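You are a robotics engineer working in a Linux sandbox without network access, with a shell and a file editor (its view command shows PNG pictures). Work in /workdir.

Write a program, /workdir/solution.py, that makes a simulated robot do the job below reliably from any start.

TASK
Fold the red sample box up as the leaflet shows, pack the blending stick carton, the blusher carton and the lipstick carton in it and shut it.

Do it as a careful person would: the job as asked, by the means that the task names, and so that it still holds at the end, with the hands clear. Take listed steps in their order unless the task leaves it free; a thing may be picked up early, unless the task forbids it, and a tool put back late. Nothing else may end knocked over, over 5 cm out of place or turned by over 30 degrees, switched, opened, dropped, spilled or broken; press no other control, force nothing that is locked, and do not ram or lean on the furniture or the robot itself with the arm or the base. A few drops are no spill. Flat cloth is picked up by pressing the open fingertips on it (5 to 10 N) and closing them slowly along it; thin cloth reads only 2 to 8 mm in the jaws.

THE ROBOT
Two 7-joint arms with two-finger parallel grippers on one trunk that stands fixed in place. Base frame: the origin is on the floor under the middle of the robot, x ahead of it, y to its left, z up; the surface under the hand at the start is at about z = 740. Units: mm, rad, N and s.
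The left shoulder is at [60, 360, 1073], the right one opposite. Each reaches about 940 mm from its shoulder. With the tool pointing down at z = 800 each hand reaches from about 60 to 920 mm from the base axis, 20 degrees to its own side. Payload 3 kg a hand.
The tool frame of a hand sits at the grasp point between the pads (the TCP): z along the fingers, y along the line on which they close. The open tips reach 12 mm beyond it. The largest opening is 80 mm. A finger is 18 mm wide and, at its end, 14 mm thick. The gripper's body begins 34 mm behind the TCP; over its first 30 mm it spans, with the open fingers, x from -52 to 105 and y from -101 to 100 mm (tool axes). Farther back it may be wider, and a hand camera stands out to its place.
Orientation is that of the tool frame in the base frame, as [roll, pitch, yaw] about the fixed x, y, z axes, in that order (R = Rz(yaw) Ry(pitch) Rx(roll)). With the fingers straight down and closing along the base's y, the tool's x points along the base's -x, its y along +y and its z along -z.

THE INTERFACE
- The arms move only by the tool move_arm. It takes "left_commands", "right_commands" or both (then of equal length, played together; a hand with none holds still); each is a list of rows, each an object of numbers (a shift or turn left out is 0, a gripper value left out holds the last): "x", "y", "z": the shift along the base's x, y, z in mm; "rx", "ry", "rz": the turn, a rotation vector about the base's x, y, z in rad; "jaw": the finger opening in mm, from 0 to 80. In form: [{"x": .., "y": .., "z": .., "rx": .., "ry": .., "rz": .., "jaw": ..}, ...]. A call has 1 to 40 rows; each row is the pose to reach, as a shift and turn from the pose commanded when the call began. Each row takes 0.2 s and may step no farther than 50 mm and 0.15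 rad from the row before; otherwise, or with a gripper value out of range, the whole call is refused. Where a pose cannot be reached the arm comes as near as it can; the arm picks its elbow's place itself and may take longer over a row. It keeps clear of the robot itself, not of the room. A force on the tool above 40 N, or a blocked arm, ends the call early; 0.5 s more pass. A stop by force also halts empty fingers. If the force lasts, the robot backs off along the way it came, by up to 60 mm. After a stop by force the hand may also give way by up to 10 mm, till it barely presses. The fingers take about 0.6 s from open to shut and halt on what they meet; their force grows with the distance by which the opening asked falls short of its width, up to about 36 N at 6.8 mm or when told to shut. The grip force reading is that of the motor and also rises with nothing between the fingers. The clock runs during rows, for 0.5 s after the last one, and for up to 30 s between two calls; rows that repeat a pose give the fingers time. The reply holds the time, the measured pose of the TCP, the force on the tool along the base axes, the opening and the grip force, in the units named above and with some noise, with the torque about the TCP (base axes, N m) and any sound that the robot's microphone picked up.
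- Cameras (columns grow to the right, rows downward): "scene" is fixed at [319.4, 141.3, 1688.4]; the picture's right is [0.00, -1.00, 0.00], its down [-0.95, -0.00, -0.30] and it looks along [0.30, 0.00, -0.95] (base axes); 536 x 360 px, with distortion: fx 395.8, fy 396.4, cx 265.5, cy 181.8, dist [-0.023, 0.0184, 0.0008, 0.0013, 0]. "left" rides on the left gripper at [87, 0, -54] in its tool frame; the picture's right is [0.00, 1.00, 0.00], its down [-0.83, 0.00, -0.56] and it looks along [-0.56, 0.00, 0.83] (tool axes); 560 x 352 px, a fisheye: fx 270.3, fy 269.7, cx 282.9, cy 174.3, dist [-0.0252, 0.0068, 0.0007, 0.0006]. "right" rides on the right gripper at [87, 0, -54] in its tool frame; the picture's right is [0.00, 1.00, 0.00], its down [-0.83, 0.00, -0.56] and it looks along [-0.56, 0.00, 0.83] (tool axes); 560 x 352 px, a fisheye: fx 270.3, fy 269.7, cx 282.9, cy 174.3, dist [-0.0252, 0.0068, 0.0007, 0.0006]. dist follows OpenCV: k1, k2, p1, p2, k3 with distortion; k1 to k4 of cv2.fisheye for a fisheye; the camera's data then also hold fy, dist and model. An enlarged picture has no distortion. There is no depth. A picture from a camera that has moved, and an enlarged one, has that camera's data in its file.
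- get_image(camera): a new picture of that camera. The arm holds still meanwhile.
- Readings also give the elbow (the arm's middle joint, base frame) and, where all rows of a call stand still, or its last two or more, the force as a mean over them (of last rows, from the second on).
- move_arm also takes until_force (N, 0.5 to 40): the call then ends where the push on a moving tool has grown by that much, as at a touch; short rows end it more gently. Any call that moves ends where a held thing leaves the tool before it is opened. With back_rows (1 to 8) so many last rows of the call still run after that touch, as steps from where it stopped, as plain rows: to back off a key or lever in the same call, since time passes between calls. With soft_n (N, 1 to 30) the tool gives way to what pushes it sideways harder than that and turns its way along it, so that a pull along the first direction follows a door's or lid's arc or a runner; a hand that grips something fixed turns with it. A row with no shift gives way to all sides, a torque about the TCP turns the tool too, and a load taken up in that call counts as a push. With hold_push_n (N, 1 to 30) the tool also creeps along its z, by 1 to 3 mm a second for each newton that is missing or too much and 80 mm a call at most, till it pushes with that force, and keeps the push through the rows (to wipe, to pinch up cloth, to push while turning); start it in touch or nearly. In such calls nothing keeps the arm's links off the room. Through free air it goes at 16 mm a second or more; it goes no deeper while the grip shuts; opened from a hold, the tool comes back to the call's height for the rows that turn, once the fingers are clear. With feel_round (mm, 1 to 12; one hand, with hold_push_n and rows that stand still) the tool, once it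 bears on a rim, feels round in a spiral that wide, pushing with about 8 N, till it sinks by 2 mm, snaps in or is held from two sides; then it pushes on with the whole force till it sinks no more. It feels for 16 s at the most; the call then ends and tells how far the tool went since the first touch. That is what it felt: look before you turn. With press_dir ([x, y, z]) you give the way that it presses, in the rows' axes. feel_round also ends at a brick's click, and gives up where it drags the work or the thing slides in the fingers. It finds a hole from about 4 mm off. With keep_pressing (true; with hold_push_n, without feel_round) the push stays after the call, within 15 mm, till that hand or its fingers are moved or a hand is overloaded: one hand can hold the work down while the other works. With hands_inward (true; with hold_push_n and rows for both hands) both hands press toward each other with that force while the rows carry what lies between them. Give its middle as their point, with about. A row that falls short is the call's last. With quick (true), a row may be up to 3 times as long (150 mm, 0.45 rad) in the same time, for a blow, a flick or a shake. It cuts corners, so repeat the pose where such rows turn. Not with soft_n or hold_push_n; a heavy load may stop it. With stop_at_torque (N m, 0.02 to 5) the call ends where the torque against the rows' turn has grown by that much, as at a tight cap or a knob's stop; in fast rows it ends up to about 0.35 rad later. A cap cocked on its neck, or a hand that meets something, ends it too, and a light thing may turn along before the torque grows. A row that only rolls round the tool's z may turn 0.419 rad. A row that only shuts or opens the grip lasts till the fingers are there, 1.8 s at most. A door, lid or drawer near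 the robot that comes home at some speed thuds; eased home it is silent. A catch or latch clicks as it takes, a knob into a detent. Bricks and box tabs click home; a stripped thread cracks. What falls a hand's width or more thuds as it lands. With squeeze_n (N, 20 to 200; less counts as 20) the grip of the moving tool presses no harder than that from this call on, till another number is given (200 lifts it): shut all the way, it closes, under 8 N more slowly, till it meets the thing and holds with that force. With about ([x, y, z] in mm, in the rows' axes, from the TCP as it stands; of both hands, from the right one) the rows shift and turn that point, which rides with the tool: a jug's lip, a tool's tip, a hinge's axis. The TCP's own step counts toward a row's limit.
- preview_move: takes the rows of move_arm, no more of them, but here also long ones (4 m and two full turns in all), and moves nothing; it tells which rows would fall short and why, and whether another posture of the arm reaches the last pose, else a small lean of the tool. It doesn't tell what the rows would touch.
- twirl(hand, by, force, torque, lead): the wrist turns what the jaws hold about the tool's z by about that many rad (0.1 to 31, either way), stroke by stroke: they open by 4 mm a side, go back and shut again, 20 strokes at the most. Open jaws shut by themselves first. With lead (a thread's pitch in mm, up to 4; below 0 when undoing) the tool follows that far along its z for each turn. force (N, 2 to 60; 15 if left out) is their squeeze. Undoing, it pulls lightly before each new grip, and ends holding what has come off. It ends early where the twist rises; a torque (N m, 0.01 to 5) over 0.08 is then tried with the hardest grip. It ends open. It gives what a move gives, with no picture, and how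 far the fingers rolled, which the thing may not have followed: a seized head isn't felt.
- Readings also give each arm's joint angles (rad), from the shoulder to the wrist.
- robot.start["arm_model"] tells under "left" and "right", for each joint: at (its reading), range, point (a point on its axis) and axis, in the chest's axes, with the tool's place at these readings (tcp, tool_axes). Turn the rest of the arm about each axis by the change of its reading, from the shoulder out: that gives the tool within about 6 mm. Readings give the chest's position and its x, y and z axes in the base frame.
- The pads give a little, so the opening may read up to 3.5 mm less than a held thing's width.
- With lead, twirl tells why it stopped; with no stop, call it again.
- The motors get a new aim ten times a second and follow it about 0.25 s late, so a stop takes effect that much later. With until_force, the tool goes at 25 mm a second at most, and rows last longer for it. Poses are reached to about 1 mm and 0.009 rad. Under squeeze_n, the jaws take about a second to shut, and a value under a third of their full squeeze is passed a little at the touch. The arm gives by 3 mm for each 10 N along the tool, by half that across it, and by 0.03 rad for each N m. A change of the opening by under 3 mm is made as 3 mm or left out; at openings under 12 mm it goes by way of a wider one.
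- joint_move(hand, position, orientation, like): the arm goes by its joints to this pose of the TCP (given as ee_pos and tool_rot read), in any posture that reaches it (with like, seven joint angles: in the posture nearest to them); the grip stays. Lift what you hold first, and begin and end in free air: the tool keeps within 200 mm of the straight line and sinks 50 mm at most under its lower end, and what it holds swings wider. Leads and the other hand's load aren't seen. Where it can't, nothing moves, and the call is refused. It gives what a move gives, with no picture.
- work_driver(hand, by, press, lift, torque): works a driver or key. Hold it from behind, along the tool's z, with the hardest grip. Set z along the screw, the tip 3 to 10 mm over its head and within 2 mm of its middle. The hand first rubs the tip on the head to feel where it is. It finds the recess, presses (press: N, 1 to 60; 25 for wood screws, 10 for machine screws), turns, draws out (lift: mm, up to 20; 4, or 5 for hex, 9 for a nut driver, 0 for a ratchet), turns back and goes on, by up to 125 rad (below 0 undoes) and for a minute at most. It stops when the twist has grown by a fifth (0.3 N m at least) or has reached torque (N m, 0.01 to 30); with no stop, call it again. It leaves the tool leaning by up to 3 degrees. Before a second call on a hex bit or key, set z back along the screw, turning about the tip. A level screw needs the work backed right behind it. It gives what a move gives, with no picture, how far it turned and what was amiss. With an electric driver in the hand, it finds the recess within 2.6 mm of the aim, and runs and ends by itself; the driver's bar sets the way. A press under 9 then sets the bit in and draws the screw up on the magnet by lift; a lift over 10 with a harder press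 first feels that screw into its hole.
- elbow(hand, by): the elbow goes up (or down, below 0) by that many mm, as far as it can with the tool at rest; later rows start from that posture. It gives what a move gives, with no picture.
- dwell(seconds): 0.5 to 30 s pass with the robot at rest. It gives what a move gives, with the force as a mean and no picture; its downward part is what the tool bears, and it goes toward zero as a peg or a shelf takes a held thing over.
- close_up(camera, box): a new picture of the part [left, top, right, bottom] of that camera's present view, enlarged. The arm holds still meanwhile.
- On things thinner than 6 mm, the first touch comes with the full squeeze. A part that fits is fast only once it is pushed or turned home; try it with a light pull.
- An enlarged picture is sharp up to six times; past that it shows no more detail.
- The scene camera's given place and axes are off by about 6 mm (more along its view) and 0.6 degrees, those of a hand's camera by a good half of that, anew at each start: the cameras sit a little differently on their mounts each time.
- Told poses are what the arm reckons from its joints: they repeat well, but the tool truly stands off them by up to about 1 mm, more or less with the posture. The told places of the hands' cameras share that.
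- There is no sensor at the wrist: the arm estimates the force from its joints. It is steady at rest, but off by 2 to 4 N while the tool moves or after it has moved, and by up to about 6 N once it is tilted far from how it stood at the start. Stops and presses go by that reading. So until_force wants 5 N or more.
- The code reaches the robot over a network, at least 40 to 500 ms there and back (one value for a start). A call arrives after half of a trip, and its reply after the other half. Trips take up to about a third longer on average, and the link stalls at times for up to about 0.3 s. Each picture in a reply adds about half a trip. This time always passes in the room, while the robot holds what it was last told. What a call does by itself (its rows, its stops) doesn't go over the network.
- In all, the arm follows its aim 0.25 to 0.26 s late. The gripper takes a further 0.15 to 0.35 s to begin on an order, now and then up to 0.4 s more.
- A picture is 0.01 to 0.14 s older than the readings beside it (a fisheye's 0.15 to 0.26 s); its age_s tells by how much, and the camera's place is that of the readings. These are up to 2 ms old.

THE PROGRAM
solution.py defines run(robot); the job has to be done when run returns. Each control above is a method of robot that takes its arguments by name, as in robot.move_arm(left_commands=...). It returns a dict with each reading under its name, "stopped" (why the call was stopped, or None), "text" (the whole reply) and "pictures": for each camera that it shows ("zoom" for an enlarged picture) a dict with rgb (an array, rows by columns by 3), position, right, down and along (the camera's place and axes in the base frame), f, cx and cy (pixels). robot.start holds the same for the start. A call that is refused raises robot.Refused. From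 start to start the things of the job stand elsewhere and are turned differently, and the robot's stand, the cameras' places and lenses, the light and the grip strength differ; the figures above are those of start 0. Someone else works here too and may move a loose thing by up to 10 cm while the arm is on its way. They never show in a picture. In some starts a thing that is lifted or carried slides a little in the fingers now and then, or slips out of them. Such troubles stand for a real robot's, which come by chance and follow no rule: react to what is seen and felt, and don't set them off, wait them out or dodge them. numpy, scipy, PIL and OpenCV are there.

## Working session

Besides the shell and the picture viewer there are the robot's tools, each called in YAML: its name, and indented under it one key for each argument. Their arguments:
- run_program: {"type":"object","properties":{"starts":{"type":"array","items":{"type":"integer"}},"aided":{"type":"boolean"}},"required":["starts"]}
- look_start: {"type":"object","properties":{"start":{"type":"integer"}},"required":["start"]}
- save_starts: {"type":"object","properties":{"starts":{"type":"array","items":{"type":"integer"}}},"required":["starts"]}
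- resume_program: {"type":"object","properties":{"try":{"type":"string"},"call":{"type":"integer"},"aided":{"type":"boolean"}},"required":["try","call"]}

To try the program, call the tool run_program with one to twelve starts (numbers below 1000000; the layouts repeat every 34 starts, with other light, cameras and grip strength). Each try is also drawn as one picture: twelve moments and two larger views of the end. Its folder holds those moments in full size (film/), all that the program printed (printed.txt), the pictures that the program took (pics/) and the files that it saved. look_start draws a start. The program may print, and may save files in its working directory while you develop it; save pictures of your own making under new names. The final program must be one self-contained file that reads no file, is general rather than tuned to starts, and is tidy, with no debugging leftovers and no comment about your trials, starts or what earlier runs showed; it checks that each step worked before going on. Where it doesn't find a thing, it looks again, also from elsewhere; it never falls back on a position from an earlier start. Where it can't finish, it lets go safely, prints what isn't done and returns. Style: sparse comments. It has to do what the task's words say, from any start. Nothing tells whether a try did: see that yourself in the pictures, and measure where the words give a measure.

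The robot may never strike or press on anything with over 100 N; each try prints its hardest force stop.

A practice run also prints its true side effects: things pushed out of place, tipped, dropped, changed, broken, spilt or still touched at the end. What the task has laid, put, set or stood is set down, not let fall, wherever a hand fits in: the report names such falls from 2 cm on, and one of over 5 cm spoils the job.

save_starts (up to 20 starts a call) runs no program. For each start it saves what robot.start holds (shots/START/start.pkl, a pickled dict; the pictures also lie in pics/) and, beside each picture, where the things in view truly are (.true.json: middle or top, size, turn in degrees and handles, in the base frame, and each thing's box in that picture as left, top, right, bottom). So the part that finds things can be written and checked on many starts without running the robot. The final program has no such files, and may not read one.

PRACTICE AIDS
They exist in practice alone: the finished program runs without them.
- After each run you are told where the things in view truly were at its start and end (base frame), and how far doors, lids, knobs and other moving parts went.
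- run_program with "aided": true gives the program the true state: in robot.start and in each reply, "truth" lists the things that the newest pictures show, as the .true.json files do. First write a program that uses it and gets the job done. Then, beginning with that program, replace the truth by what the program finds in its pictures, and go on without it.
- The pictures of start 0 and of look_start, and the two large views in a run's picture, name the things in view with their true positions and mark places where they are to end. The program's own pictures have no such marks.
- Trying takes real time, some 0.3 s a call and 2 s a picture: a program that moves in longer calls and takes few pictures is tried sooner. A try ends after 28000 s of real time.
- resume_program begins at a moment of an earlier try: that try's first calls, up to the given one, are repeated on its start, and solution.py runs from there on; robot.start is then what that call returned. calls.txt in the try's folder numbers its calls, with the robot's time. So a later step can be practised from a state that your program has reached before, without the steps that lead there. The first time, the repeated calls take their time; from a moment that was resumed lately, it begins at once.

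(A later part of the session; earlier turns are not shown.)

```bash
cd /workdir && cat src/f_fold.py
```

```text
# ---------------------------------------------------------------- folding (poses are in the box frame)
# Card springs back by nearly half, so free panels are bent far past their place and held there a while.

def hold(hands, hand, spot, depth=6.5):
    """Presses flat card down with shut fingers; the arm's give sets the force."""
    R = tool(WORK_YAW[hand], 0, -25 if hand == 'right' else 25)
    hands.reach(hand, shut((*spot, 55), R))
    hands.one(hand, shut((*spot, 8), R), step=25)
    hands.one(hand, shut((*spot, CARD - depth), R), step=2.5)


def edge_pad(s, yaw, point, over, to_y=0):
    """The pad that raises a panel on side s. Past the table's edge it is tilted so as to reach lower."""
    tilt, jaw = (2.7, 60) if s > 0 else (-7 + 4.3 * over, 70)
    return pad(point, tool(yaw, tilt, to_y), jaw, s)


def fold_over(hands, hand, at, length, now, peak, overhangs):
    """Raises a panel by its edge with one pad and lays it over. at(distance from the crease, height) is the pad's pose."""
    push = 6
    angles, floor, below = ((-10, -3, 4, 12, 22, 34, 47), -5, 0) if overhangs else ((12, 22, 34, 47), 0, 5)

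    def edge(angle, r, below=0):
        return at(r * cos(angle) + 1.4 * sin(angle), 1.4 + r * sin(angle) - 1.4 * cos(angle) - below)

    def lift(angles, floor, below):
        """Returns whether the edge is still on the pad. The give of the jaws tells how hard the pad presses."""
        nonlocal push
        push = max(6, push - 2)
        hands.one(hand, at(length + 7, hands.pose(hand)[0][2] - 12), at(length + 6, 6), step=15)
        free = hands.width(hand)
        hands.one(hand, at(length + 4, floor), at(length - push, floor), step=2)
        for angle in angles:
            hands.one(hand, edge(angle, length - push, below), step=1.5)
            give = hands.width(hand) - free
            if give < 0.3 and angle > max(angles[0], 0):
                return False
            push = min(push + np.clip(2.3 * ((1.35 if overhangs else 1.6) - give), 0.2, 2), 12)
        return True

    for attempt in range(4 if now < 25 else 0):
        if not overhangs and (now < 8 or attempt):
            # This lift may slip off, but leaves the edge high enough for the pad to get a hold.
            lift((3, 7, 12, 17, 22, 26), -2, 0)
        if lift(angles, floor, below):
            break
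    else:
        hands.one(hand, at(length + 7, 25), at(length + 4, 3), step=15)
    hands.one(hand, edge(47, length - push, below), edge(60, length - push, below), step=2.5)
    hands.one(hand, *[edge(a, length - 10) for a in np.arange(peak, 85, -10)[::-1]], step=4)
    hands.wait(8)
    hands.one(hand, at(8, length - 7), at(length - 10, length - 3), at(length - 10, length + 30), step=15)


def side_up(hands, box, s, peak):
    def at(out, z, y=32):
        return edge_pad(s, -90, (s * (91.5 + out), y, z), np.clip((28 - out) / 28, 0, 1))

    hold(hands, 'right', (-35 * s, -34))
    hands.reach('left', at(49, 100, 100), over=0)
    hands.reach('left', at(49, 55), over=0)
    fold_over(hands, 'left', at, 43.2, box[named('side', s)], peak, s < 0)
    hands.move([moved(hands.pose('right'), z=60)], [at(28, 80, 110)], step=15)


def take_side(hands, hand, s, y, lean):
    grip = V(s * 92.5, y, 31), tool(WORK_YAW[hand], 2 * s, lean), 40
    hands.reach(hand, moved(grip, z=45))
    hands.one(hand, grip, step=15)
    hands.one(hand, moved(grip, jaw=0), squeeze_n=200)


def leave_side(hands, hand):
    hands.one(hand, moved(hands.pose(hand), jaw=30))
    hands.rise(hand, 50, step=20)


def sweep_ear(hands, hand, s, peak):
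    end = -1 if hand == 'right' else 1
    R = tool(WORK_YAW[hand], 0, 15 * end)

    def at(angle, z=20):
        off = 1.4 + 21.5 * abs(cos(angle)) + 10 * abs(sin(angle))
        return shut((s * (91.5 - 31 * sin(angle) + off * cos(angle)), end * (53.2 + 31 * cos(angle) + off * sin(angle)), z), R)

    hands.reach(hand, at(-55, 60))
    hands.one(hand, at(-55), step=20)
    hands.one(hand, *[at(a) for a in np.linspace(-55, peak, 15)], step=8)
    hands.wait(3)
    hands.one(hand, at(120), at(80), at(75, 65), step=15)


def front_ear_in(hands, box, s, peak):
    take_side(hands, 'left', s, 43, 23)
    sweep_ear(hands, 'right', s, peak)
    leave_side(hands, 'left')


def tip_over(hands, hand, crease, angle, at_top=None):
    """Tips the box, held by a side, over one of its creases, so that the table bends the panel beyond."""
    p, R, _ = hands.pose(hand)
    pivot = V(0, crease, CARD / 2)
    way = [(pivot + T @ (p - pivot), T @ R, None) for T in map(Rx, np.linspace(0, -np.sign(crease) * angle, 10))]
    hands.one(hand, *way, turn=0.08, step=20)
    hands.wait(3)
    if at_top:
        at_top()
    hands.one(hand, *way[:0:-1], turn=0.1, step=20)
    hands.one(hand, way[0], until_force=15, step=3)
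    leave_side(hands, hand)


def start_front_wall(hands, box, angle):
    hands.one('right', shut((0, -300, 190), tool(90, 0, -15)))
    take_side(hands, 'left', -1, -15, 18)
    tip_over(hands, 'left', -56.5, angle)


def front_wall_up(hands, box, hold_s):
    def at(y, z):
        return by((-9, 0, 9), (0, y, z), tool(90, 0, -25))

    hands.reach('right', at(-160, 50))
    hold(hands, 'left', (0, 44), 5.5)
    hands.one('right', at(-152, 13), step=15)
    hands.one('right', at(-137, 13), at(-131, 24), step=3)
    hands.one('right', at(-112, 49), at(-85, 62), at(-66, 60), at(-54, 57), step=5)
    hands.wait(hold_s)
    hands.one('right', at(-100, 60), at(-135, 66), at(-150, 100), step=15)
    hands.rise('left', 60)


def crease_wall_top(hands, box, hold_s):
    """The upper of the two creases would give first; a grip across it makes the lower one give."""
    def at(wall, top, jaw, out=14):
        return V(0, -56.5, 1.4) + 43 * V(0, -cos(wall), sin(wall)) + out * V(0, -cos(top), sin(top)), tool(0, 0, top - 90), jaw

    hands.reach('right', at(58, 62, 44, 85), over=160)
    hold(hands, 'left', (0, 44), 5.5)
    hands.one('right', at(58, 62, 44, 25), step=15)
    hands.one('right', at(58, 62, 44), step=4)
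    hands.one('right', at(58, 62, 0), squeeze_n=200)
    hands.one('right', at(54, 83, 0, 12), at(42, 87, 0, 13), at(22, 90, 0), turn=0.08, step=5)
    hands.wait(hold_s)
    hands.one('right', at(42, 84, 0), step=10)
    hands.one('right', at(42, 84, 30))
    hands.one('right', at(42, 80, 30, 75), step=15)
    hands.rise('left', 60)


def roll_inner_wall(hands, box):
    """One finger rolls the inner wall over; then both pinch the double wall until its tabs drop into the slots."""
    def at(y, z, lean=32, jaw=40, back=0.0):
        return by((0, jaw / 2 + back, 12), (0, y, z), tool(0, 0, -lean), jaw)

    def snug(y, z, lean, slack):
        return at(y, z, lean, (y + 57.9) / cos(lean) + slack)

    def pinch(lean):
        return by((0, 0, 12), (0, -52.5, 9), tool(0, 0, lean))

    hands.reach('right', at(-112, 105, back=13.5), over=160)
    hold(hands, 'left', (0, 44), 5.5)
    hands.one('right', at(-108, 70, back=13.5), step=20)
    hands.one('right', *[at(y, z, back=13.5) for y, z in ((-88, 74), (-63, 81), (-41, 79))], step=6)
    hands.one('right', at(-25, 67, back=13.5), step=4)
    hands.one('right', at(-32.5, 52), at(-31, 43), step=3)
    hands.one('right', at(-31, 35, 28, 34), at(-34, 29, 28, 28), step=2, turn=0.04)
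    hands.one('left', moved(hands.pose('left'), z=12), shut((0, 125, 70), tool(-90, 0, 25)), step=15)
    hands.one('right', snug(-31, 27, 20, 2), snug(-30, 22, 0, 1), snug(-31, 9, 0, 1), step=2.5, turn=0.06)
    clicks = hands.clicks
    for _ in range(4):
        hands.one('right', pinch(0), squeeze_n=200, step=1.5)
        for _ in range(12):
            hands.one('right', pinch(5), pinch(-3), pinch(0), turn=0.04)
            if hands.width('right') < 11.5:
                # Pressing down drags the inner wall along, which seats the tabs.
                hands.one('right', moved(pinch(0), z=-4), step=1.5)
            hands.wait(3)
            if hands.clicks >= clicks + 2:
                break
        hands.one('right', moved(pinch(0), jaw=50))
        hands.rise('right', 60, step=20)
        if hands.clicks < clicks + 2:
            press_front_wall(hands)
            hands.rise('right', 40)
        if hands.clicks >= clicks + 2:
            return
        hands.one('right', moved(pinch(0), z=70, jaw=40))
        hands.one('right', moved(pinch(0), jaw=40), step=10)


def press_front_wall(hands):
    R = tool(90, 0, -20)
    hands.reach('right', shut((0, -50, 80), R))
    hands.one('right', shut((0, -47, 52), R), step=15)
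    hands.one('right', shut((0, -47, 39.5), R), step=2.5)


def back_ear_in(hands, box, s, peak):
    press_front_wall(hands)
    sweep_ear(hands, 'left', s, peak)
    hands.rise('right', 40)


def wing_in(hands, box, s, peak):
    def at(out, z):
        over = np.clip((28 - out) / 28, 0, 1)
        return edge_pad(s, 90, (s * (87 + out), 154 - 12 * over, z), over, -10 * over)

    hold(hands, 'left', (-30 * s, 193))
    hands.reach('right', at(41, 55))
    fold_over(hands, 'right', at, 35, box[named('wing', s)], peak, s < 0)
    hands.move([moved(hands.pose('right'), y=-40, z=60)], [moved(hands.pose('left'), z=60)], step=15)


def start_flap(hands, box, angle):
    def let_go():
        hands.one('left', moved(hands.pose('left'), z=10), shut((0, 262, 45), tool(-90, 0, 25)), step=15)

    hold(hands, 'left', (-10, 217), 5)
    take_side(hands, 'right', -1, 20, -28)
    tip_over(hands, 'right', 203, angle, let_go)


def flap_in(hands, box, y):
    """The flap is left at about 60 degrees: its spring against the inner wall is what keeps the lid shut."""
    def at(y, z):
        return by((-9, 0, 9), (35, y, z), tool(-90, 0, 20))

    hands.reach('left', at(250, 40))
    hold(hands, 'right', (-20, 140), 5.8)
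    hands.one('left', at(245, 11), step=15)
    hands.one('left', at(232, 11), at(225, 14), at(213, 20), step=2.5)
    hands.one('left', at(y, 25), step=3)
    hands.wait(8)
    hands.one('left', at(225, 25), at(255, 60), step=15)
    hands.one('right', moved(hands.pose('right'), z=40), shut((0, 60, 120), tool(90, 0, -20)), step=20)


def start_back_wall(hands, box, angle):
    take_side(hands, 'right', -1, 20, -28)
    tip_over(hands, 'right', 56.5, angle)


def behind_lid(first, last):
    """The left hand's way as it pushes the straight back wall and lid from one angle to another."""
    way = []
    for a in np.linspace(first, last, 9):
        end = V(56.5 + 147 * cos(a) + 1.4 * sin(a), 1.4 + 147 * sin(a) - 1.4 * cos(a))
        way.append(by((-9, 0, 9), (0, *(end - 17 * V(cos(max(a, 65)), sin(max(a, 65))))), tool(-90, 0, 25)))
    return way


def back_wall_up(hands, box, hold_s):
    way = behind_lid(max(11, box['back wall'] - 8), 94)
    hold(hands, 'right', (0, -8), 5.5)
    hands.reach('left', moved(way[0], y=40, z=50), over=190)
    hands.one('left', moved(way[0], y=25), step=20)
    hands.one('left', *way, step=8)
    hands.wait(hold_s)
    way = behind_lid(90, 36)
    hands.one('left', *way, moved(way[-1], y=35), step=15)
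    hands.rise('right', 70)


def on_lid(wall, lid, along, off=0.0):
    """A point on the lid's outside, that far from its crease."""
    a, n = wall + lid, CARD / 2 + off
    return V(0, 56.5 + 43.2 * cos(wall) + along * cos(a) + n * sin(a), 1.4 + 43.2 * sin(wall) + along * sin(a) - n * cos(a))


def hold_front(hands):
    R = tool(90, 0, -40)
    hands.reach('right', shut((0, -60, 80), R))
    hands.one('right', shut((0, -60, 47), R), step=15)
    hands.one('right', shut((0, -60, 33), R), step=2)


def crease_lid(hands, box, peak):
    def at(wall, lid, along=75, off=0.5):
        return by((-8, 0, 10), on_lid(wall, lid, along, off), tool(-90, 0, 25))

    way = behind_lid(box['back wall'] - 4, 90)
    hold_front(hands)
    hands.reach('left', moved(way[0], y=35), over=210)
    hands.one('left', *way, at(90, 15, 83), at(90, 30, 78), at(90, 45), at(90, peak), step=8)
    hands.wait(4)
    hands.one('left', at(90, 45), at(90, 35), at(70, 30), at(45, 28, off=15), step=15)
    hands.rise('right', 50)


def on_heel(wall, lid, off=0):
    return by((-8, 0, 10), on_lid(wall, lid, 15, off), tool(-90, 0, 43))


def on_crease(lid):
    """The fingertip lies flat on the lid just ahead of its crease, and presses the box on the table."""
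    return by((4, 0, 12), (0, 57.6, 38.6), tool(-90, 0, 90 - lid))


def tuck_flap(hands):
    """The left hand brings the lid down and holds it, while the right one guides the flap in behind the front wall."""
    def on_flap(lid, flap, off=0.0, along=20):
        a, n = lid + flap, 2.2 + off
        point = 0, 56.5 - 103.2 * sin(lid) - along * sin(a) + n * cos(a), 44.6 + 103.2 * cos(lid) + along * cos(a) + n * sin(a)
        return by((-7.5, 0, 10.5), point, tool(90, 0, -8))

    hold_front(hands)
    hands.reach('left', moved(on_heel(45, 36, 12), y=45, z=30), over=210)
    hands.one('left', on_heel(45, 36, 12), step=20)
    hands.one('left', on_heel(50, 37), on_heel(70, 37), on_heel(90, 40), step=4)
    hands.one('left', on_crease(48), step=2)
    hands.one('right', shut((0, -68, 55), tool(90, 0, -40)), shut((0, -120, 85), tool(90, 0, -25)), step=10)
    hands.one('right', on_flap(45, 60, 15, 70), on_flap(36, 60, 5), step=20)
    hands.one('right', on_flap(45, 60), on_flap(56, 62), step=4)
    steps = (58, 75, -0.5), (61, 90, -1), (65, 105, -1.5), (71, 106, -1.5), (77, 103, -1.5)
    hands.move([on_flap(*s) for s in steps], [on_crease(s[0]) for s in steps], step=2.5)
    off = moved(hands.pose('right'), y=-20)
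    hands.one('right', off, moved(off, y=-20, z=40), step=5)


def press_lid(hands):
    hands.one('right', shut((0, -27, 100), tool(90, 0, -15)), step=25)
    hands.one('right', shut((0, -32, 42), tool(90, 0, -15)), step=3)
    hands.wait(5)
    hands.rise('right', 40, step=4)
    hands.rise('left', 40, step=4)


def let_lid_up(hands):
    hands.one('left', on_crease(48), on_heel(85, 40), on_heel(60, 37), on_heel(40, 36, 12), step=4)
    hands.one('left', moved(hands.pose('left'), y=45, z=30), step=15)


def named(panel, s):
    return panel + ('+' if s > 0 else '-')
```

```bash
cd /workdir && cat src/g_job.py
```

```text
# ---------------------------------------------------------------- the job

LOOK = {'right': (V(0, -95, 200), tool(90, 0, -10), 80), 'left': (V(0, 185, 215), tool(-90, 0, 10), 80)}
GRIP_HEIGHT = 19
# name: place in the box, the hand's yaw there (None: its working yaw)
PACKING = {'blending stick': (-40, 3, None), 'blusher': (7, 9, 0), 'lipstick': (46, 3, None)}


class Job:
    def __init__(self, robot):
        self.hands = Hands(robot)
        self.blue, self.mount = {}, {}
        self.box, self.cartons = None, {}
        self.table = self.station = None
        self.to_do = ['fold the box', 'pack the cartons', 'shut the box']

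    # ------------------------------------------------------------ seeing

    def see(self, *cameras):
        self.hands.wait(0.5)
        views = []
        for camera in cameras:
            picture = self.hands.call('get_image', camera=camera)['pictures'][camera]
            views.append(View(camera, picture, self.blue.get(camera), self.mount.get(camera, np.zeros(6))))
            self.blue.setdefault(camera, views[-1].blue)
        return views

    def look_round(self, shift=0):
        """Pictures of the whole table from three poses of each hand."""
        hands, views = self.hands, []
        hands.frame()
        self.lift(260)
        for x, y, z, yaw in ((470, 400, 340, 90), (570, 170, 300, 90), (530, 230, 330, 0)):
            poses = [(V(x + shift, s * (y + shift), z), tool(-s * yaw), 80) for s in (-1, 1)]
            hands.move([poses[0]], [poses[1]], step=45, turn=0.145)
            if not views:
                hands.reach('right', poses[0])
                hands.reach('left', poses[1])
                views += self.see('scene')
            views += self.see('right', 'left')
        return views

    def find_cartons(self, views, names):
        found = {name: find_carton(views, name, self.box, self.table.top) for name in names}
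        self.cartons.update({name: carton for name, carton in found.items() if carton})
        return all(found.values())

    def refind(self, *names):
        if not any(self.find_cartons(self.look_round(shift), names) for shift in (0, -50, 40)):
            raise GiveUp('a carton was lost from sight')

    def survey(self):
        for shift in (0, -50, 40):
            views = self.look_round(shift)
            self.box, self.table = find_blank(views), Table(views)
            if self.box and self.find_cartons(views, CARTONS):
                self.mount = {v.camera: v.mount for v in views}
                self.table.mark_obstacles(self.box, self.cartons.values())
                self.station = self.table.station()
                return
        raise GiveUp('the blank or a carton was not found')

    def lift(self, height=190):
        poses = [self.hands.pose(hand) for hand in SHOULDER]
        if min(p[0][2] for p in poses) < height - 1:
            self.hands.move(*[[moved(p, z=max(0, height - p[0][2]))] for p in poses])

    def look(self, scan=(), expected=None):
        """Brings the hands over the box, measures it and sets the work frame on it."""
        hands, box = self.hands, self.box
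        self.lift()
        if abs(wrap(box['yaw'])) < 20:
            hands.frame(box['x'], box['y'], box['yaw'])
        else:
            hands.frame(*(V(box['x'], box['y'] - 45) + (Rz(box['yaw']) @ V(0, 40, 0))[:2]))
        guesses = [{**box, **expected}, box] if expected else [box]
        for x, z, enough in ((0, 0, 0.85), (-40, 100, 0.85), (30, 50, 0.6)):
            hands.move(*[[moved(LOOK[hand], x=x, z=z)] for hand in SHOULDER], step=45, turn=0.145)
            views = self.see('right', 'left')
            box, quality = max((find_box(views, guess, scan) for guess in guesses), key=lambda fit: agreement(views, fit[0]))
            if quality > enough:
                self.box = box
                hands.frame(box['x'], box['y'], box['yaw'])
                return quality
            guesses.append(box)
        raise GiveUp('the box does not look as it should')

    # ------------------------------------------------------------ the box

    def back_off(self):
        """After a stop: lets go and draws both hands outward and up."""
        hands = self.hands
        hands.carrying = False
        for hand in SHOULDER:
            if 1 < hands.width(hand) < 62:
                hands.one(hand, moved(hands.pose(hand), jaw=hands.width(hand) + 14))
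        hands.move([moved(hands.pose('right'), y=-10, z=60)], [moved(hands.pose('left'), y=10, z=60)], step=10)

    def square(self):
        """Slides and turns the box to the station under two pressing fingertips."""
        hands = self.hands
        # A raised front wall is in the right hand's way, and its steps need no exact place.
        slack, behind = (3, 120) if 9 < self.box['front wall'] < 83 else (1, 80)
        middle, radius = (TURN_POINT, 105) if self.box['side+'] < 30 else (V(0, behind, 0), 85)
        for _ in range(16):
            box = self.box
            start = V(box['x'], box['y'], 0) + Rz(box['yaw']) @ middle
            shift, turn = V(*self.station, 0) + middle - start, -wrap(box['yaw'])
            if (abs(V(turn, *shift[:2])) < slack * V(3, 7, 20)).all():
                return
            turn = 0 if np.linalg.norm(shift) > 45 else np.clip(turn * 1.3, -60, 60)
            shift = unit(shift) * min(np.linalg.norm(shift), 80)

            def poses(t, z):
                at, arm = start + shift * t + (0, 0, z), Rz(turn * (t - 0.5)) @ V(0, radius, 0)
                return shut(at - arm, tool(90, 0, -10)), shut(at + arm, tool(-90, 0, 10))

            hands.frame()
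            try:
                for hand, pose in zip(SHOULDER, poses(0, 60)):
                    hands.reach(hand, pose)
                hands.move(*zip(poses(0, 8)), step=25)
                hands.move(*zip(poses(0, 1)), step=2.5)
                hands.move(*zip(*[poses(t, 1) for t in np.linspace(0, 1, 7)[1:]]), step=6)
                hands.move(*zip(poses(1, 40)), step=15)
                yaw = box['yaw'] + turn * 0.8
                x, y, _ = start + shift * 0.9 - Rz(yaw) @ middle
                self.box = {**box, 'x': x, 'y': y, 'yaw': yaw}
            except Stopped:
                self.back_off()
            self.look()
        raise GiveUp('the blank could not be laid square')

    def step(self, act, wanted, settings, expected=None):
        """Does a step, with one setting after another, until the creases named are in their ranges."""
        for failures, setting in enumerate(settings):
            if self.box['back wall'] < 5:
                if failures == 2:
                    self.refind(*CARTONS)
                    self.clear_space()
                self.square()
            try:
                act(self.hands, self.box, *setting)
            except Stopped:
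                self.back_off()
            self.look(list(wanted), expected)
            if all(low <= self.box[name] <= high for name, (low, high) in wanted.items()):
                return
        raise GiveUp('the ' + ' and '.join(wanted).strip('+-') + ' would not stay in place')

    def fold(self):
        for s in (1, -1):
            self.step(side_up, {named('side', s): (80, 100)}, [(s, 158)] * 4 + [(s, 162)] * 2,
                      {named('front ear', s): -12, named('back ear', s): -12})
        for s in (1, -1):
            self.step(front_ear_in, {named('front ear', s): (75, 115)}, [(s, 170)] * 4)
        self.step(start_front_wall, {'front wall': (9, 90)}, [(44,), (50,), (55,), (55,)])
        self.step(front_wall_up, {'front wall': (38, 90)}, [(4,), (4,), (8,), (12,)], {'front wall': 50})
        self.step(crease_wall_top, {'front wall': (25, 90), 'wall top': (12, 90)}, [(3,), (6,), (6,)],
                  {'front wall': 45, 'wall top': 30})
        self.step(roll_inner_wall, {'front wall': (83, 100)}, [()] * 3, {'front wall': 90, 'wall top': 80, 'inner wall': 99})
        for s in (1, -1):
            self.step(back_ear_in, {named('back ear', s): (75, 115)}, [(s, 170)] * 4)
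        for s in (1, -1):
            self.step(wing_in, {named('wing', s): (90, 110)}, [(s, 165)] * 4 + [(s, 170)] * 2)
        self.step(start_flap, {'flap': (14, 90)}, [(50,), (55,), (60,), (60,)])
        self.step(flap_in, {'flap': (55, 85)}, [(198,), (198,), (195,), (192,)])
        self.step(start_back_wall, {'back wall': (9, 90)}, [(42,), (48,), (54,)])
        self.step(back_wall_up, {'back wall': (34, 90)}, [(1,), (5,), (10,)], {'back wall': 42})

    def shut_lid(self, hands, box):
        tuck_flap(hands)
        hands.one('right', LOOK['right'])
        views = self.see('right')
        guesses = [{**box, 'back wall': 90, 'lid': lid, 'flap': 99 if lid > 68 else box['flap']} for lid in range(40, 95, 3)]
        if max(guesses, key=lambda guess: agreement(views, guess))['lid'] > 68:
            press_lid(hands)
        else:
            let_lid_up(hands)

    def close(self):
        self.step(crease_lid, {'back wall': (30, 90), 'lid': (20, 90)}, [(61,), (65,), (70,)], {'back wall': 50, 'lid': 33})
        self.step(self.shut_lid, {'back wall': (80, 100), 'lid': (80, 105)}, [()] * 4, {'back wall': 88, 'lid': 93, 'flap': 87})

    # ------------------------------------------------------------ the cartons

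    def hand_for(self, carton):
        return min(SHOULDER, key=lambda hand: np.linalg.norm(SHOULDER[hand] - (carton['x'], carton['y'])))

    def room_round(self, carton):
        """A map of the distance from whatever stands higher than this carton's foot."""
        others = [corners(c) for c in self.cartons.values() if c['name'] != carton['name'] and c['z'] > carton['z'] - 10]
        return distance_to(area(*others, *panels_above(self.box, carton['z'] + 15)))

    def grip_pose(self, hand, carton):
        """The hand's pose on a carton: across its width, with the most room, leaning out where the arm is short."""
        spot, middle, room = V(carton['x'], carton['y']), WORK_YAW[hand] / 2, self.room_round(carton)
        yaws = [middle + wrap(carton['yaw'] + turn - middle, 180) for turn in grip_turns(carton)]
        gap = {yaw: least(room, spot, finger_marks(carton), yaw)[0] for yaw in yaws}
        yaw = max(yaws, key=lambda yaw: min(self.table.hand_room(spot, yaw)[0], gap[yaw], 15) - 0.02 * abs(yaw - middle))
        out = spot - SHOULDER[hand]
        lean = np.clip((np.linalg.norm(out) - 775) / 3.5, 0, 25)
        jaw = min(80, carton['size'][1] + np.clip(2 * gap[yaw], 8, 24))
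        return V(*spot, carton['z'] + GRIP_HEIGHT), tool(yaw, *(-lean * unit(out))), jaw

    def drag_clear(self, hand, carton, grip):
        """Where the fingers have no room, slides the carton under a fingertip to where they have. Returns whether it did."""
        hands, spot, room = self.hands, grip[0][:2], self.room_round(carton)
        yaws = [carton['yaw'] + turn for turn in grip_turns(carton)]
        shifts = np.mgrid[-33:34:3, -33:34:3].reshape(2, -1).T
        body = np.mgrid[-0.5:0.5:27j, -0.5:0.5:17j].reshape(2, -1).T * carton['size'][:2]
        gaps = np.max([least(room, spot + shifts, np.vstack([body, finger_marks(carton)]), yaw) for yaw in yaws], axis=0)
        if gaps.max() < 2 or any(least(room, spot, finger_marks(carton), yaw)[0] > 1.5 for yaw in yaws):
            return False
        shift = shifts[np.argmax(np.minimum(gaps, 9) - 0.05 * np.linalg.norm(shifts, axis=1))]
        top = shut((*spot, carton['z'] + carton['size'][2]), grip[1])
        hands.one(hand, moved(top, z=70), moved(top, z=30), step=25)
        hands.one(hand, moved(top, z=-2), until_force=5, step=3)
        hands.one(hand, moved(hands.pose(hand), z=-1), moved(hands.pose(hand), *shift, -1), step=3)
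        hands.rise(hand, 70)
        self.cartons[carton['name']] = {**carton, 'x': spot[0] + shift[0], 'y': spot[1] + shift[1]}
        return True

    def make_way(self, hand):
        """Takes the other hand up to its own side."""
        other = 'left' if hand == 'right' else 'right'
        self.hands.frame()
        self.lift()
        self.hands.one(other, (V(470, SHOULDER[other][1], 280), tool(WORK_YAW[other]), 80), step=45, turn=0.145)

    def pick(self, name):
        """Returns the hand that has lifted the carton."""
        hands = self.hands
        for _ in range(7):
            hand = self.hand_for(self.cartons[name])
            self.make_way(hand)
            aimed = self.grip_pose(hand, self.cartons[name])
            hands.one(hand, moved(aimed, z=170), moved(aimed, z=95), step=45, turn=0.145)
            carton, quality = fit_carton(self.see(hand), self.cartons[name], self.box)
            if quality < 0.45:
                self.refind(name)
                continue
            self.cartons[name] = carton
            grip = self.grip_pose(hand, carton)
            if np.linalg.norm(grip[0] - aimed[0]) > 20 or np.trace(grip[1] @ aimed[1].T) < 2.8:
                continue
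            if self.drag_clear(hand, carton, grip):
                continue
            hands.one(hand, moved(grip, z=95), moved(grip, z=50), step=25)
            if hands.one(hand, grip, until_force=8, step=5):
                continue
            hands.one(hand, moved(grip, jaw=0), squeeze_n=20)
            hands.wait(0.5)
            length, *sides = carton['size']
            carton['size'] = length, *sorted(sides, key=lambda side: abs(hands.width(hand) - side))
            if -6 < hands.width(hand) - carton['size'][1] < 1.5:
                hands.carrying = True
                return hand, grip
            carton['size'] = length, *sides
            hands.one(hand, grip)
        raise GiveUp(f'the {name} carton could not be gripped')

    def carry_height(self, *ends):
        """As low as the box allows: over its walls, or from behind it over its lid."""
        top = placed(panel_frames(self.box), RIM_PANEL, RIM_PLACE)[:, 2].max() - TABLE
        return 70 if top > 50 and all(self.in_box_frame(end)[1] < 20 for end in ends) else max(38, top + 22)

    def lower(self, hand, pose, clear, width):
        """Carries the held carton to that pose; returns whether it came down on the ground there."""
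        hands = self.hands
        hands.one(hand, moved(hands.pose(hand), z=clear + GRIP_HEIGHT - hands.pose(hand)[0][2]), step=15)
        rise = clear + GRIP_HEIGHT - pose[0][2]
        hands.one(hand, moved(pose, z=rise, jaw=0), moved(pose, z=min(rise, 55), jaw=0), step=25)
        if hands.width(hand) < width - 7:
            raise Stopped('the carton slipped out')
        hands.one(hand, moved(pose, z=-1, jaw=0), until_force=6, step=5)
        return hands.pose(hand)[0][2] < pose[0][2] + 14

    def put(self, name, target, slide=None):
        """Picks a carton up and sets it down at target(hand), which gives x, y, z and the hand's yaw.

        Returns whether it then lies there. slide is a last shift along the ground.
        """
        hands = self.hands
        try:
            hand, grip = self.pick(name)
            width = self.cartons[name]['size'][1]
            x, y, z, yaw = target(hand)
            clear = self.carry_height(self.cartons[name], {'x': x, 'y': y})
            pitch = np.degrees(np.arcsin(np.cross((0, 0, -1), grip[1][:, 2]) @ unit(grip[1][:, 1] * (1, 1, 0))))
            landed = self.lower(hand, (V(x, y, z + GRIP_HEIGHT), Rz(yaw) @ Ry(pitch) @ DOWN, 0), clear, width)
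            if not landed:
                self.lower(hand, grip, clear, width)
            elif slide is not None:
                ground = hands.pose(hand)
                hands.one(hand, moved(ground, z=2.5), moved(ground, *slide, 2.5), step=4)
                hands.one(hand, moved(ground, *slide), until_force=6, step=2)
                x, y = x + slide[0], y + slide[1]
            if landed:
                self.cartons[name].update(x=x, y=y, z=z, yaw=yaw)
            hands.carrying = False
            hands.one(hand, moved(hands.pose(hand), jaw=width + 5))
            hands.one(hand, moved(hands.pose(hand), z=45), step=10)
            hands.one(hand, moved(hands.pose(hand), z=50, jaw=80))
        except Stopped:
            self.back_off()
            self.refind(name)
            return False
        seen, quality = fit_carton(self.see(hand), self.cartons[name], self.box)
        if quality < 0.45:
            self.refind(name)
            return False
        self.cartons[name] = seen
        return landed

    def set_aside(self, name, zone):
        taken = footprint(self.box) | area(*[corners(c) for n, c in self.cartons.items() if n != name])

        def place(hand):
            found = self.table.parking(self.cartons[name], hand, zone, taken)
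            if not found:
                raise GiveUp(f'there is no room to set the {name} carton aside')
            return found[0], found[1], 0.0, found[2]

        self.put(name, place)

    def clear_space(self):
        """Sets aside the cartons that lie where the blank is turned and folded."""
        for _ in range(9):
            zone = work_area(*self.station) | swept_area(self.box, *self.station)
            name = next((n for n, c in self.cartons.items() if (zone & area(corners(c))).any()), None)
            if name is None:
                self.look()
                return
            self.set_aside(name, zone)
        raise GiveUp('the cartons could not be set aside')

    def in_box_frame(self, carton):
        return V(carton['x'] - self.box['x'], carton['y'] - self.box['y'], 0) @ Rz(self.box['yaw'])

    def in_box(self, name):
        x, y, _ = self.in_box_frame(self.cartons[name])
        return abs(x) < 75 and abs(y) < 35

    def pack(self, name):
        x, y, yaw = PACKING[name]

        def place(hand):
            at = V(self.box['x'], self.box['y'], 0) + Rz(self.box['yaw']) @ V(x, y, 0)
            return at[0], at[1], CARD, self.box['yaw'] + (WORK_YAW[hand] if yaw is None else yaw)

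        for _ in range(5):
            # The blusher shoves the blending stick outward, which makes room for the fingers on the lipstick.
            slide = (Rz(self.box['yaw']) @ V(-20, 0, 0))[:2] if name == 'blusher' else None
            set_down = self.put(name, place, slide)
            zone = distance_to(footprint(self.box)) < 40
            if not set_down and (zone & area(corners(self.cartons[name]))).any():
                # It may have moved or tipped the box, which is measured anew once the carton is off it.
                self.set_aside(name, zone)
            self.look()
            if set_down and self.in_box(name):
                return
        raise GiveUp(f'the {name} carton does not lie in the box')

    def fill(self):
        missing = list(CARTONS)
        for _ in range(3):
            for name in missing:
                self.pack(name)
            views = self.see('right')
            missing = [name for name, carton in self.cartons.items() if fit_carton(views, carton, self.box)[1] < 0.45]
            if missing:
                self.refind(*missing)
                self.look()
                missing = [name for name in missing if not self.in_box(name)]
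            if not missing:
                return
        raise GiveUp('a carton did not stay in the box')

    def work(self):
        self.survey()
        self.clear_space()
        for stage in (self.fold, self.fill, self.close):
            stage()
            self.to_do.pop(0)


def run(robot):
    job = Job(robot)
    try:
        job.work()
    except (GiveUp, Stopped) as why:
        print(f'Not done: {", ".join(job.to_do)} ({why}).')
        try:
            job.back_off()
            job.lift()
        except Stopped as again:
            print(f'The hands could not be drawn clear ({again}).')
```

```bash
cd /workdir && cat src/e_hands.py; ls runs/060_start3424/pics | tail -50 | tr '\n' ' '; ls runs/060_start3424/film
```

```text
# ---------------------------------------------------------------- the hands

ELBOW_OUT = [-0.55, 1.1, 0.95, 2.0, -1.15, 0.5, -0.5]
TIP = V(*[(x, y, 12) for x in (-6, 6) for y in (-13.5, 13.5)], *[(x, y, 9) for x in (-9, 9) for y in (-14.5, 14.5)])


def tool(yaw, to_x=0, to_y=0):
    """A hand that points down, turned by yaw, its wrist leaning toward +x and +y."""
    return Rx(-to_y) @ Ry(to_x) @ Rz(yaw) @ DOWN


def by(local, point, R, jaw=0):
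    """The pose (position, orientation, opening) that brings this point of the tool to point."""
    return V(*point) - R @ V(*local), R, jaw


def shut(point, R):
    """Shut fingers with their tip over point and their lowest corner at its height."""
    tip = R @ V(0, 0, 12)
    return V(*point) - (tip[0], tip[1], (TIP @ R.T)[:, 2].min()), R, 0


def pad(point, R, jaw, side):
    """Open fingers; the lower edge of the pad on that side (along x) is at point."""
    y = np.sign(R[0, 1] * side) * jaw / 2
    tip = R @ V(0, y, 12)
    return V(*point) - (tip[0], tip[1], ((TIP * (1, 0, 1) + (0, y, 0)) @ R.T)[:, 2].min()), R, jaw


def moved(pose, x=0, y=0, z=0, jaw=None):
    return pose[0] + (x, y, z), pose[1], pose[2] if jaw is None else jaw


class Hands:
    """Moves the two hands through poses given in a frame on the table."""

    def __init__(self, robot):
        self.robot, self.reading = robot, robot.start
        self.carrying, self.clicks = False, 0
        self.aim = {hand: self.measured(hand) for hand in SHOULDER}
        self.frame()

    def frame(self, x=0, y=0, yaw=0):
        self.origin, self.axes = V(x, y, TABLE), Rz(yaw)

    def measured(self, hand):
        return V(*self.reading[hand + '_ee_pos']), Rotation.from_euler('xyz', self.reading[hand + '_tool_rot']).as_matrix()

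    def width(self, hand):
        return self.reading[hand + '_gripper_width']

    def pose(self, hand):
        p, R = self.aim[hand]
        return self.axes.T @ (p - self.origin), self.axes.T @ R, None

    def call(self, control, **arguments):
        try:
            self.reading = {**self.reading, **getattr(self.robot, control)(**arguments)}
        except self.robot.Refused as why:
            raise Stopped(str(why))
        self.clicks += sum(line.count('click') for line in self.reading['text'].splitlines() if line.startswith('heard'))
        return self.reading

    def rows(self, ways, step, turn):
        """Both hands' ways cut into equal numbers of short steps."""
        rows = {hand: [(*self.aim[hand], None)] for hand in ways}
        for i in range(max(map(len, ways.values()))):
            legs = {}
            for hand, way in ways.items():
                p, R, jaw = way[min(i, len(way) - 1)] if way else self.pose(hand)
                p0, R0, _ = rows[hand][-1]
                spin = Rotation.from_matrix(self.axes @ R @ R0.T).as_rotvec()
                legs[hand] = p0, R0, self.origin + self.axes @ p - p0, spin, jaw
            n = int(np.ceil(max(max(np.linalg.norm(leg[2]) / step, np.linalg.norm(leg[3]) / turn, 1) for leg in legs.values())))
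            for hand, (p0, R0, shift, spin, jaw) in legs.items():
                rows[hand] += [(p0 + shift * k / n, Rotation.from_rotvec(spin * k / n).as_matrix() @ R0, jaw)
                               for k in range(1, n + 1)]
        return {hand: r[1:] for hand, r in rows.items()}

    def command(self, hand, p, R, jaw):
        p0, R0 = self.aim[hand]
        values = map(float, (*(p - p0), *Rotation.from_matrix(R @ R0.T).as_rotvec()))
        return {**dict(zip(('x', 'y', 'z', 'rx', 'ry', 'rz'), values)), **({} if jaw is None else {'jaw': float(jaw)})}

    def move(self, right=(), left=(), step=40, turn=0.13, **options):
        """Returns whether a touch that was asked for ended the move."""
        ways = {'right': right, 'left': left}
        rows = self.rows(ways, step, turn)
        moving = [hand for hand in ways if ways[hand]]
        for _ in range(12):
            commands = {hand + '_commands': [self.command(hand, *row) for row in rows[hand][:40]] for hand in moving}
            why = self.call('move_arm', **commands, **options)['stopped']
            done = 40
            if why:
                self.aim = {hand: self.measured(hand) for hand in ways}
                if 'left the tool' not in why and 'until_force' in options:
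                    return True
                if 'left the tool' not in why or self.carrying:
                    raise Stopped(why)
                # Card sliding off a finger also counts as a lost thing: both hands go on from there.
                row = re.search(r'row (\d+)', why)
                done, moving = max(int(row.group(1)) - 2, 0) if row else 0, list(ways)
            else:
                self.aim.update({hand: rows[hand][:40][-1][:2] for hand in moving})
                if any(np.linalg.norm(self.measured(hand)[0] - self.aim[hand][0]) > 20 for hand in moving):
                    self.aim = {hand: self.measured(hand) for hand in ways}
                    raise Stopped('a hand fell short of its pose')
            rows = {hand: r[done:] for hand, r in rows.items()}
            if not rows['left']:
                return False
        raise Stopped('a move kept stopping')

    def one(self, hand, *way, **options):
        return self.move(**{hand: way}, **options)

    def rise(self, hand, by_mm, step=15):
        self.one(hand, moved(self.pose(hand), z=by_mm), step=step)

    def swing_elbow_out(self, hand):
        """Keeps the arms apart. Close to the trunk there may be no such posture; the arm then stays as it is."""
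        p, R = self.aim[hand]
        angles = Rotation.from_matrix(R).as_euler('xyz').tolist()
        try:
            why = self.call('joint_move', hand=hand, position=p.tolist(), orientation=angles, like=ELBOW_OUT)['stopped']
        except Stopped:
            return
        if why:
            self.aim = {hand: self.measured(hand) for hand in SHOULDER}
            raise Stopped(why)

    def reach(self, hand, pose, over=130):
        """Goes to a pose in free air from above. A big change of posture dips the tool, so it is made high up."""
        for way in ([moved(pose, z=over - pose[0][2])] if over > pose[0][2] else []) + [pose]:
            self.one(hand, way, step=45, turn=0.145)
            self.swing_elbow_out(hand)

    def wait(self, seconds):
        self.call('dwell', seconds=seconds)


227_right.json 227_right.png 228_left.json 228_left.png 259_right.json 259_right.png 260_left.json 260_left.png 282_right.json 282_right.png 283_left.json 283_left.png 300_right.json 300_right.png 301_left.json 301_left.png 318_right.json 318_right.png 319_left.json 319_left.png 327_scene.json 327_scene.png 329_right.json 329_right.png 330_left.json 330_left.png 333_right.json 333_right.png 334_left.json 334_left.png 337_right.json 337_right.png 338_left.json 338_left.png 341_right.json 341_right.png 342_left.json 342_left.png 359_right.json 359_right.png 360_left.json 360_left.png 377_right.json 377_right.png 378_left.json 378_left.png 395_right.json 395_right.png 396_left.json 396_left.png 00_0s.png
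01_21s.png
02_46s.png
03_82s.png
04_108s.png
05_136s.png
06_177s.png
07_226s.png
08_286s.png
09_395s.png
10_479s.png
11_584s.png
```

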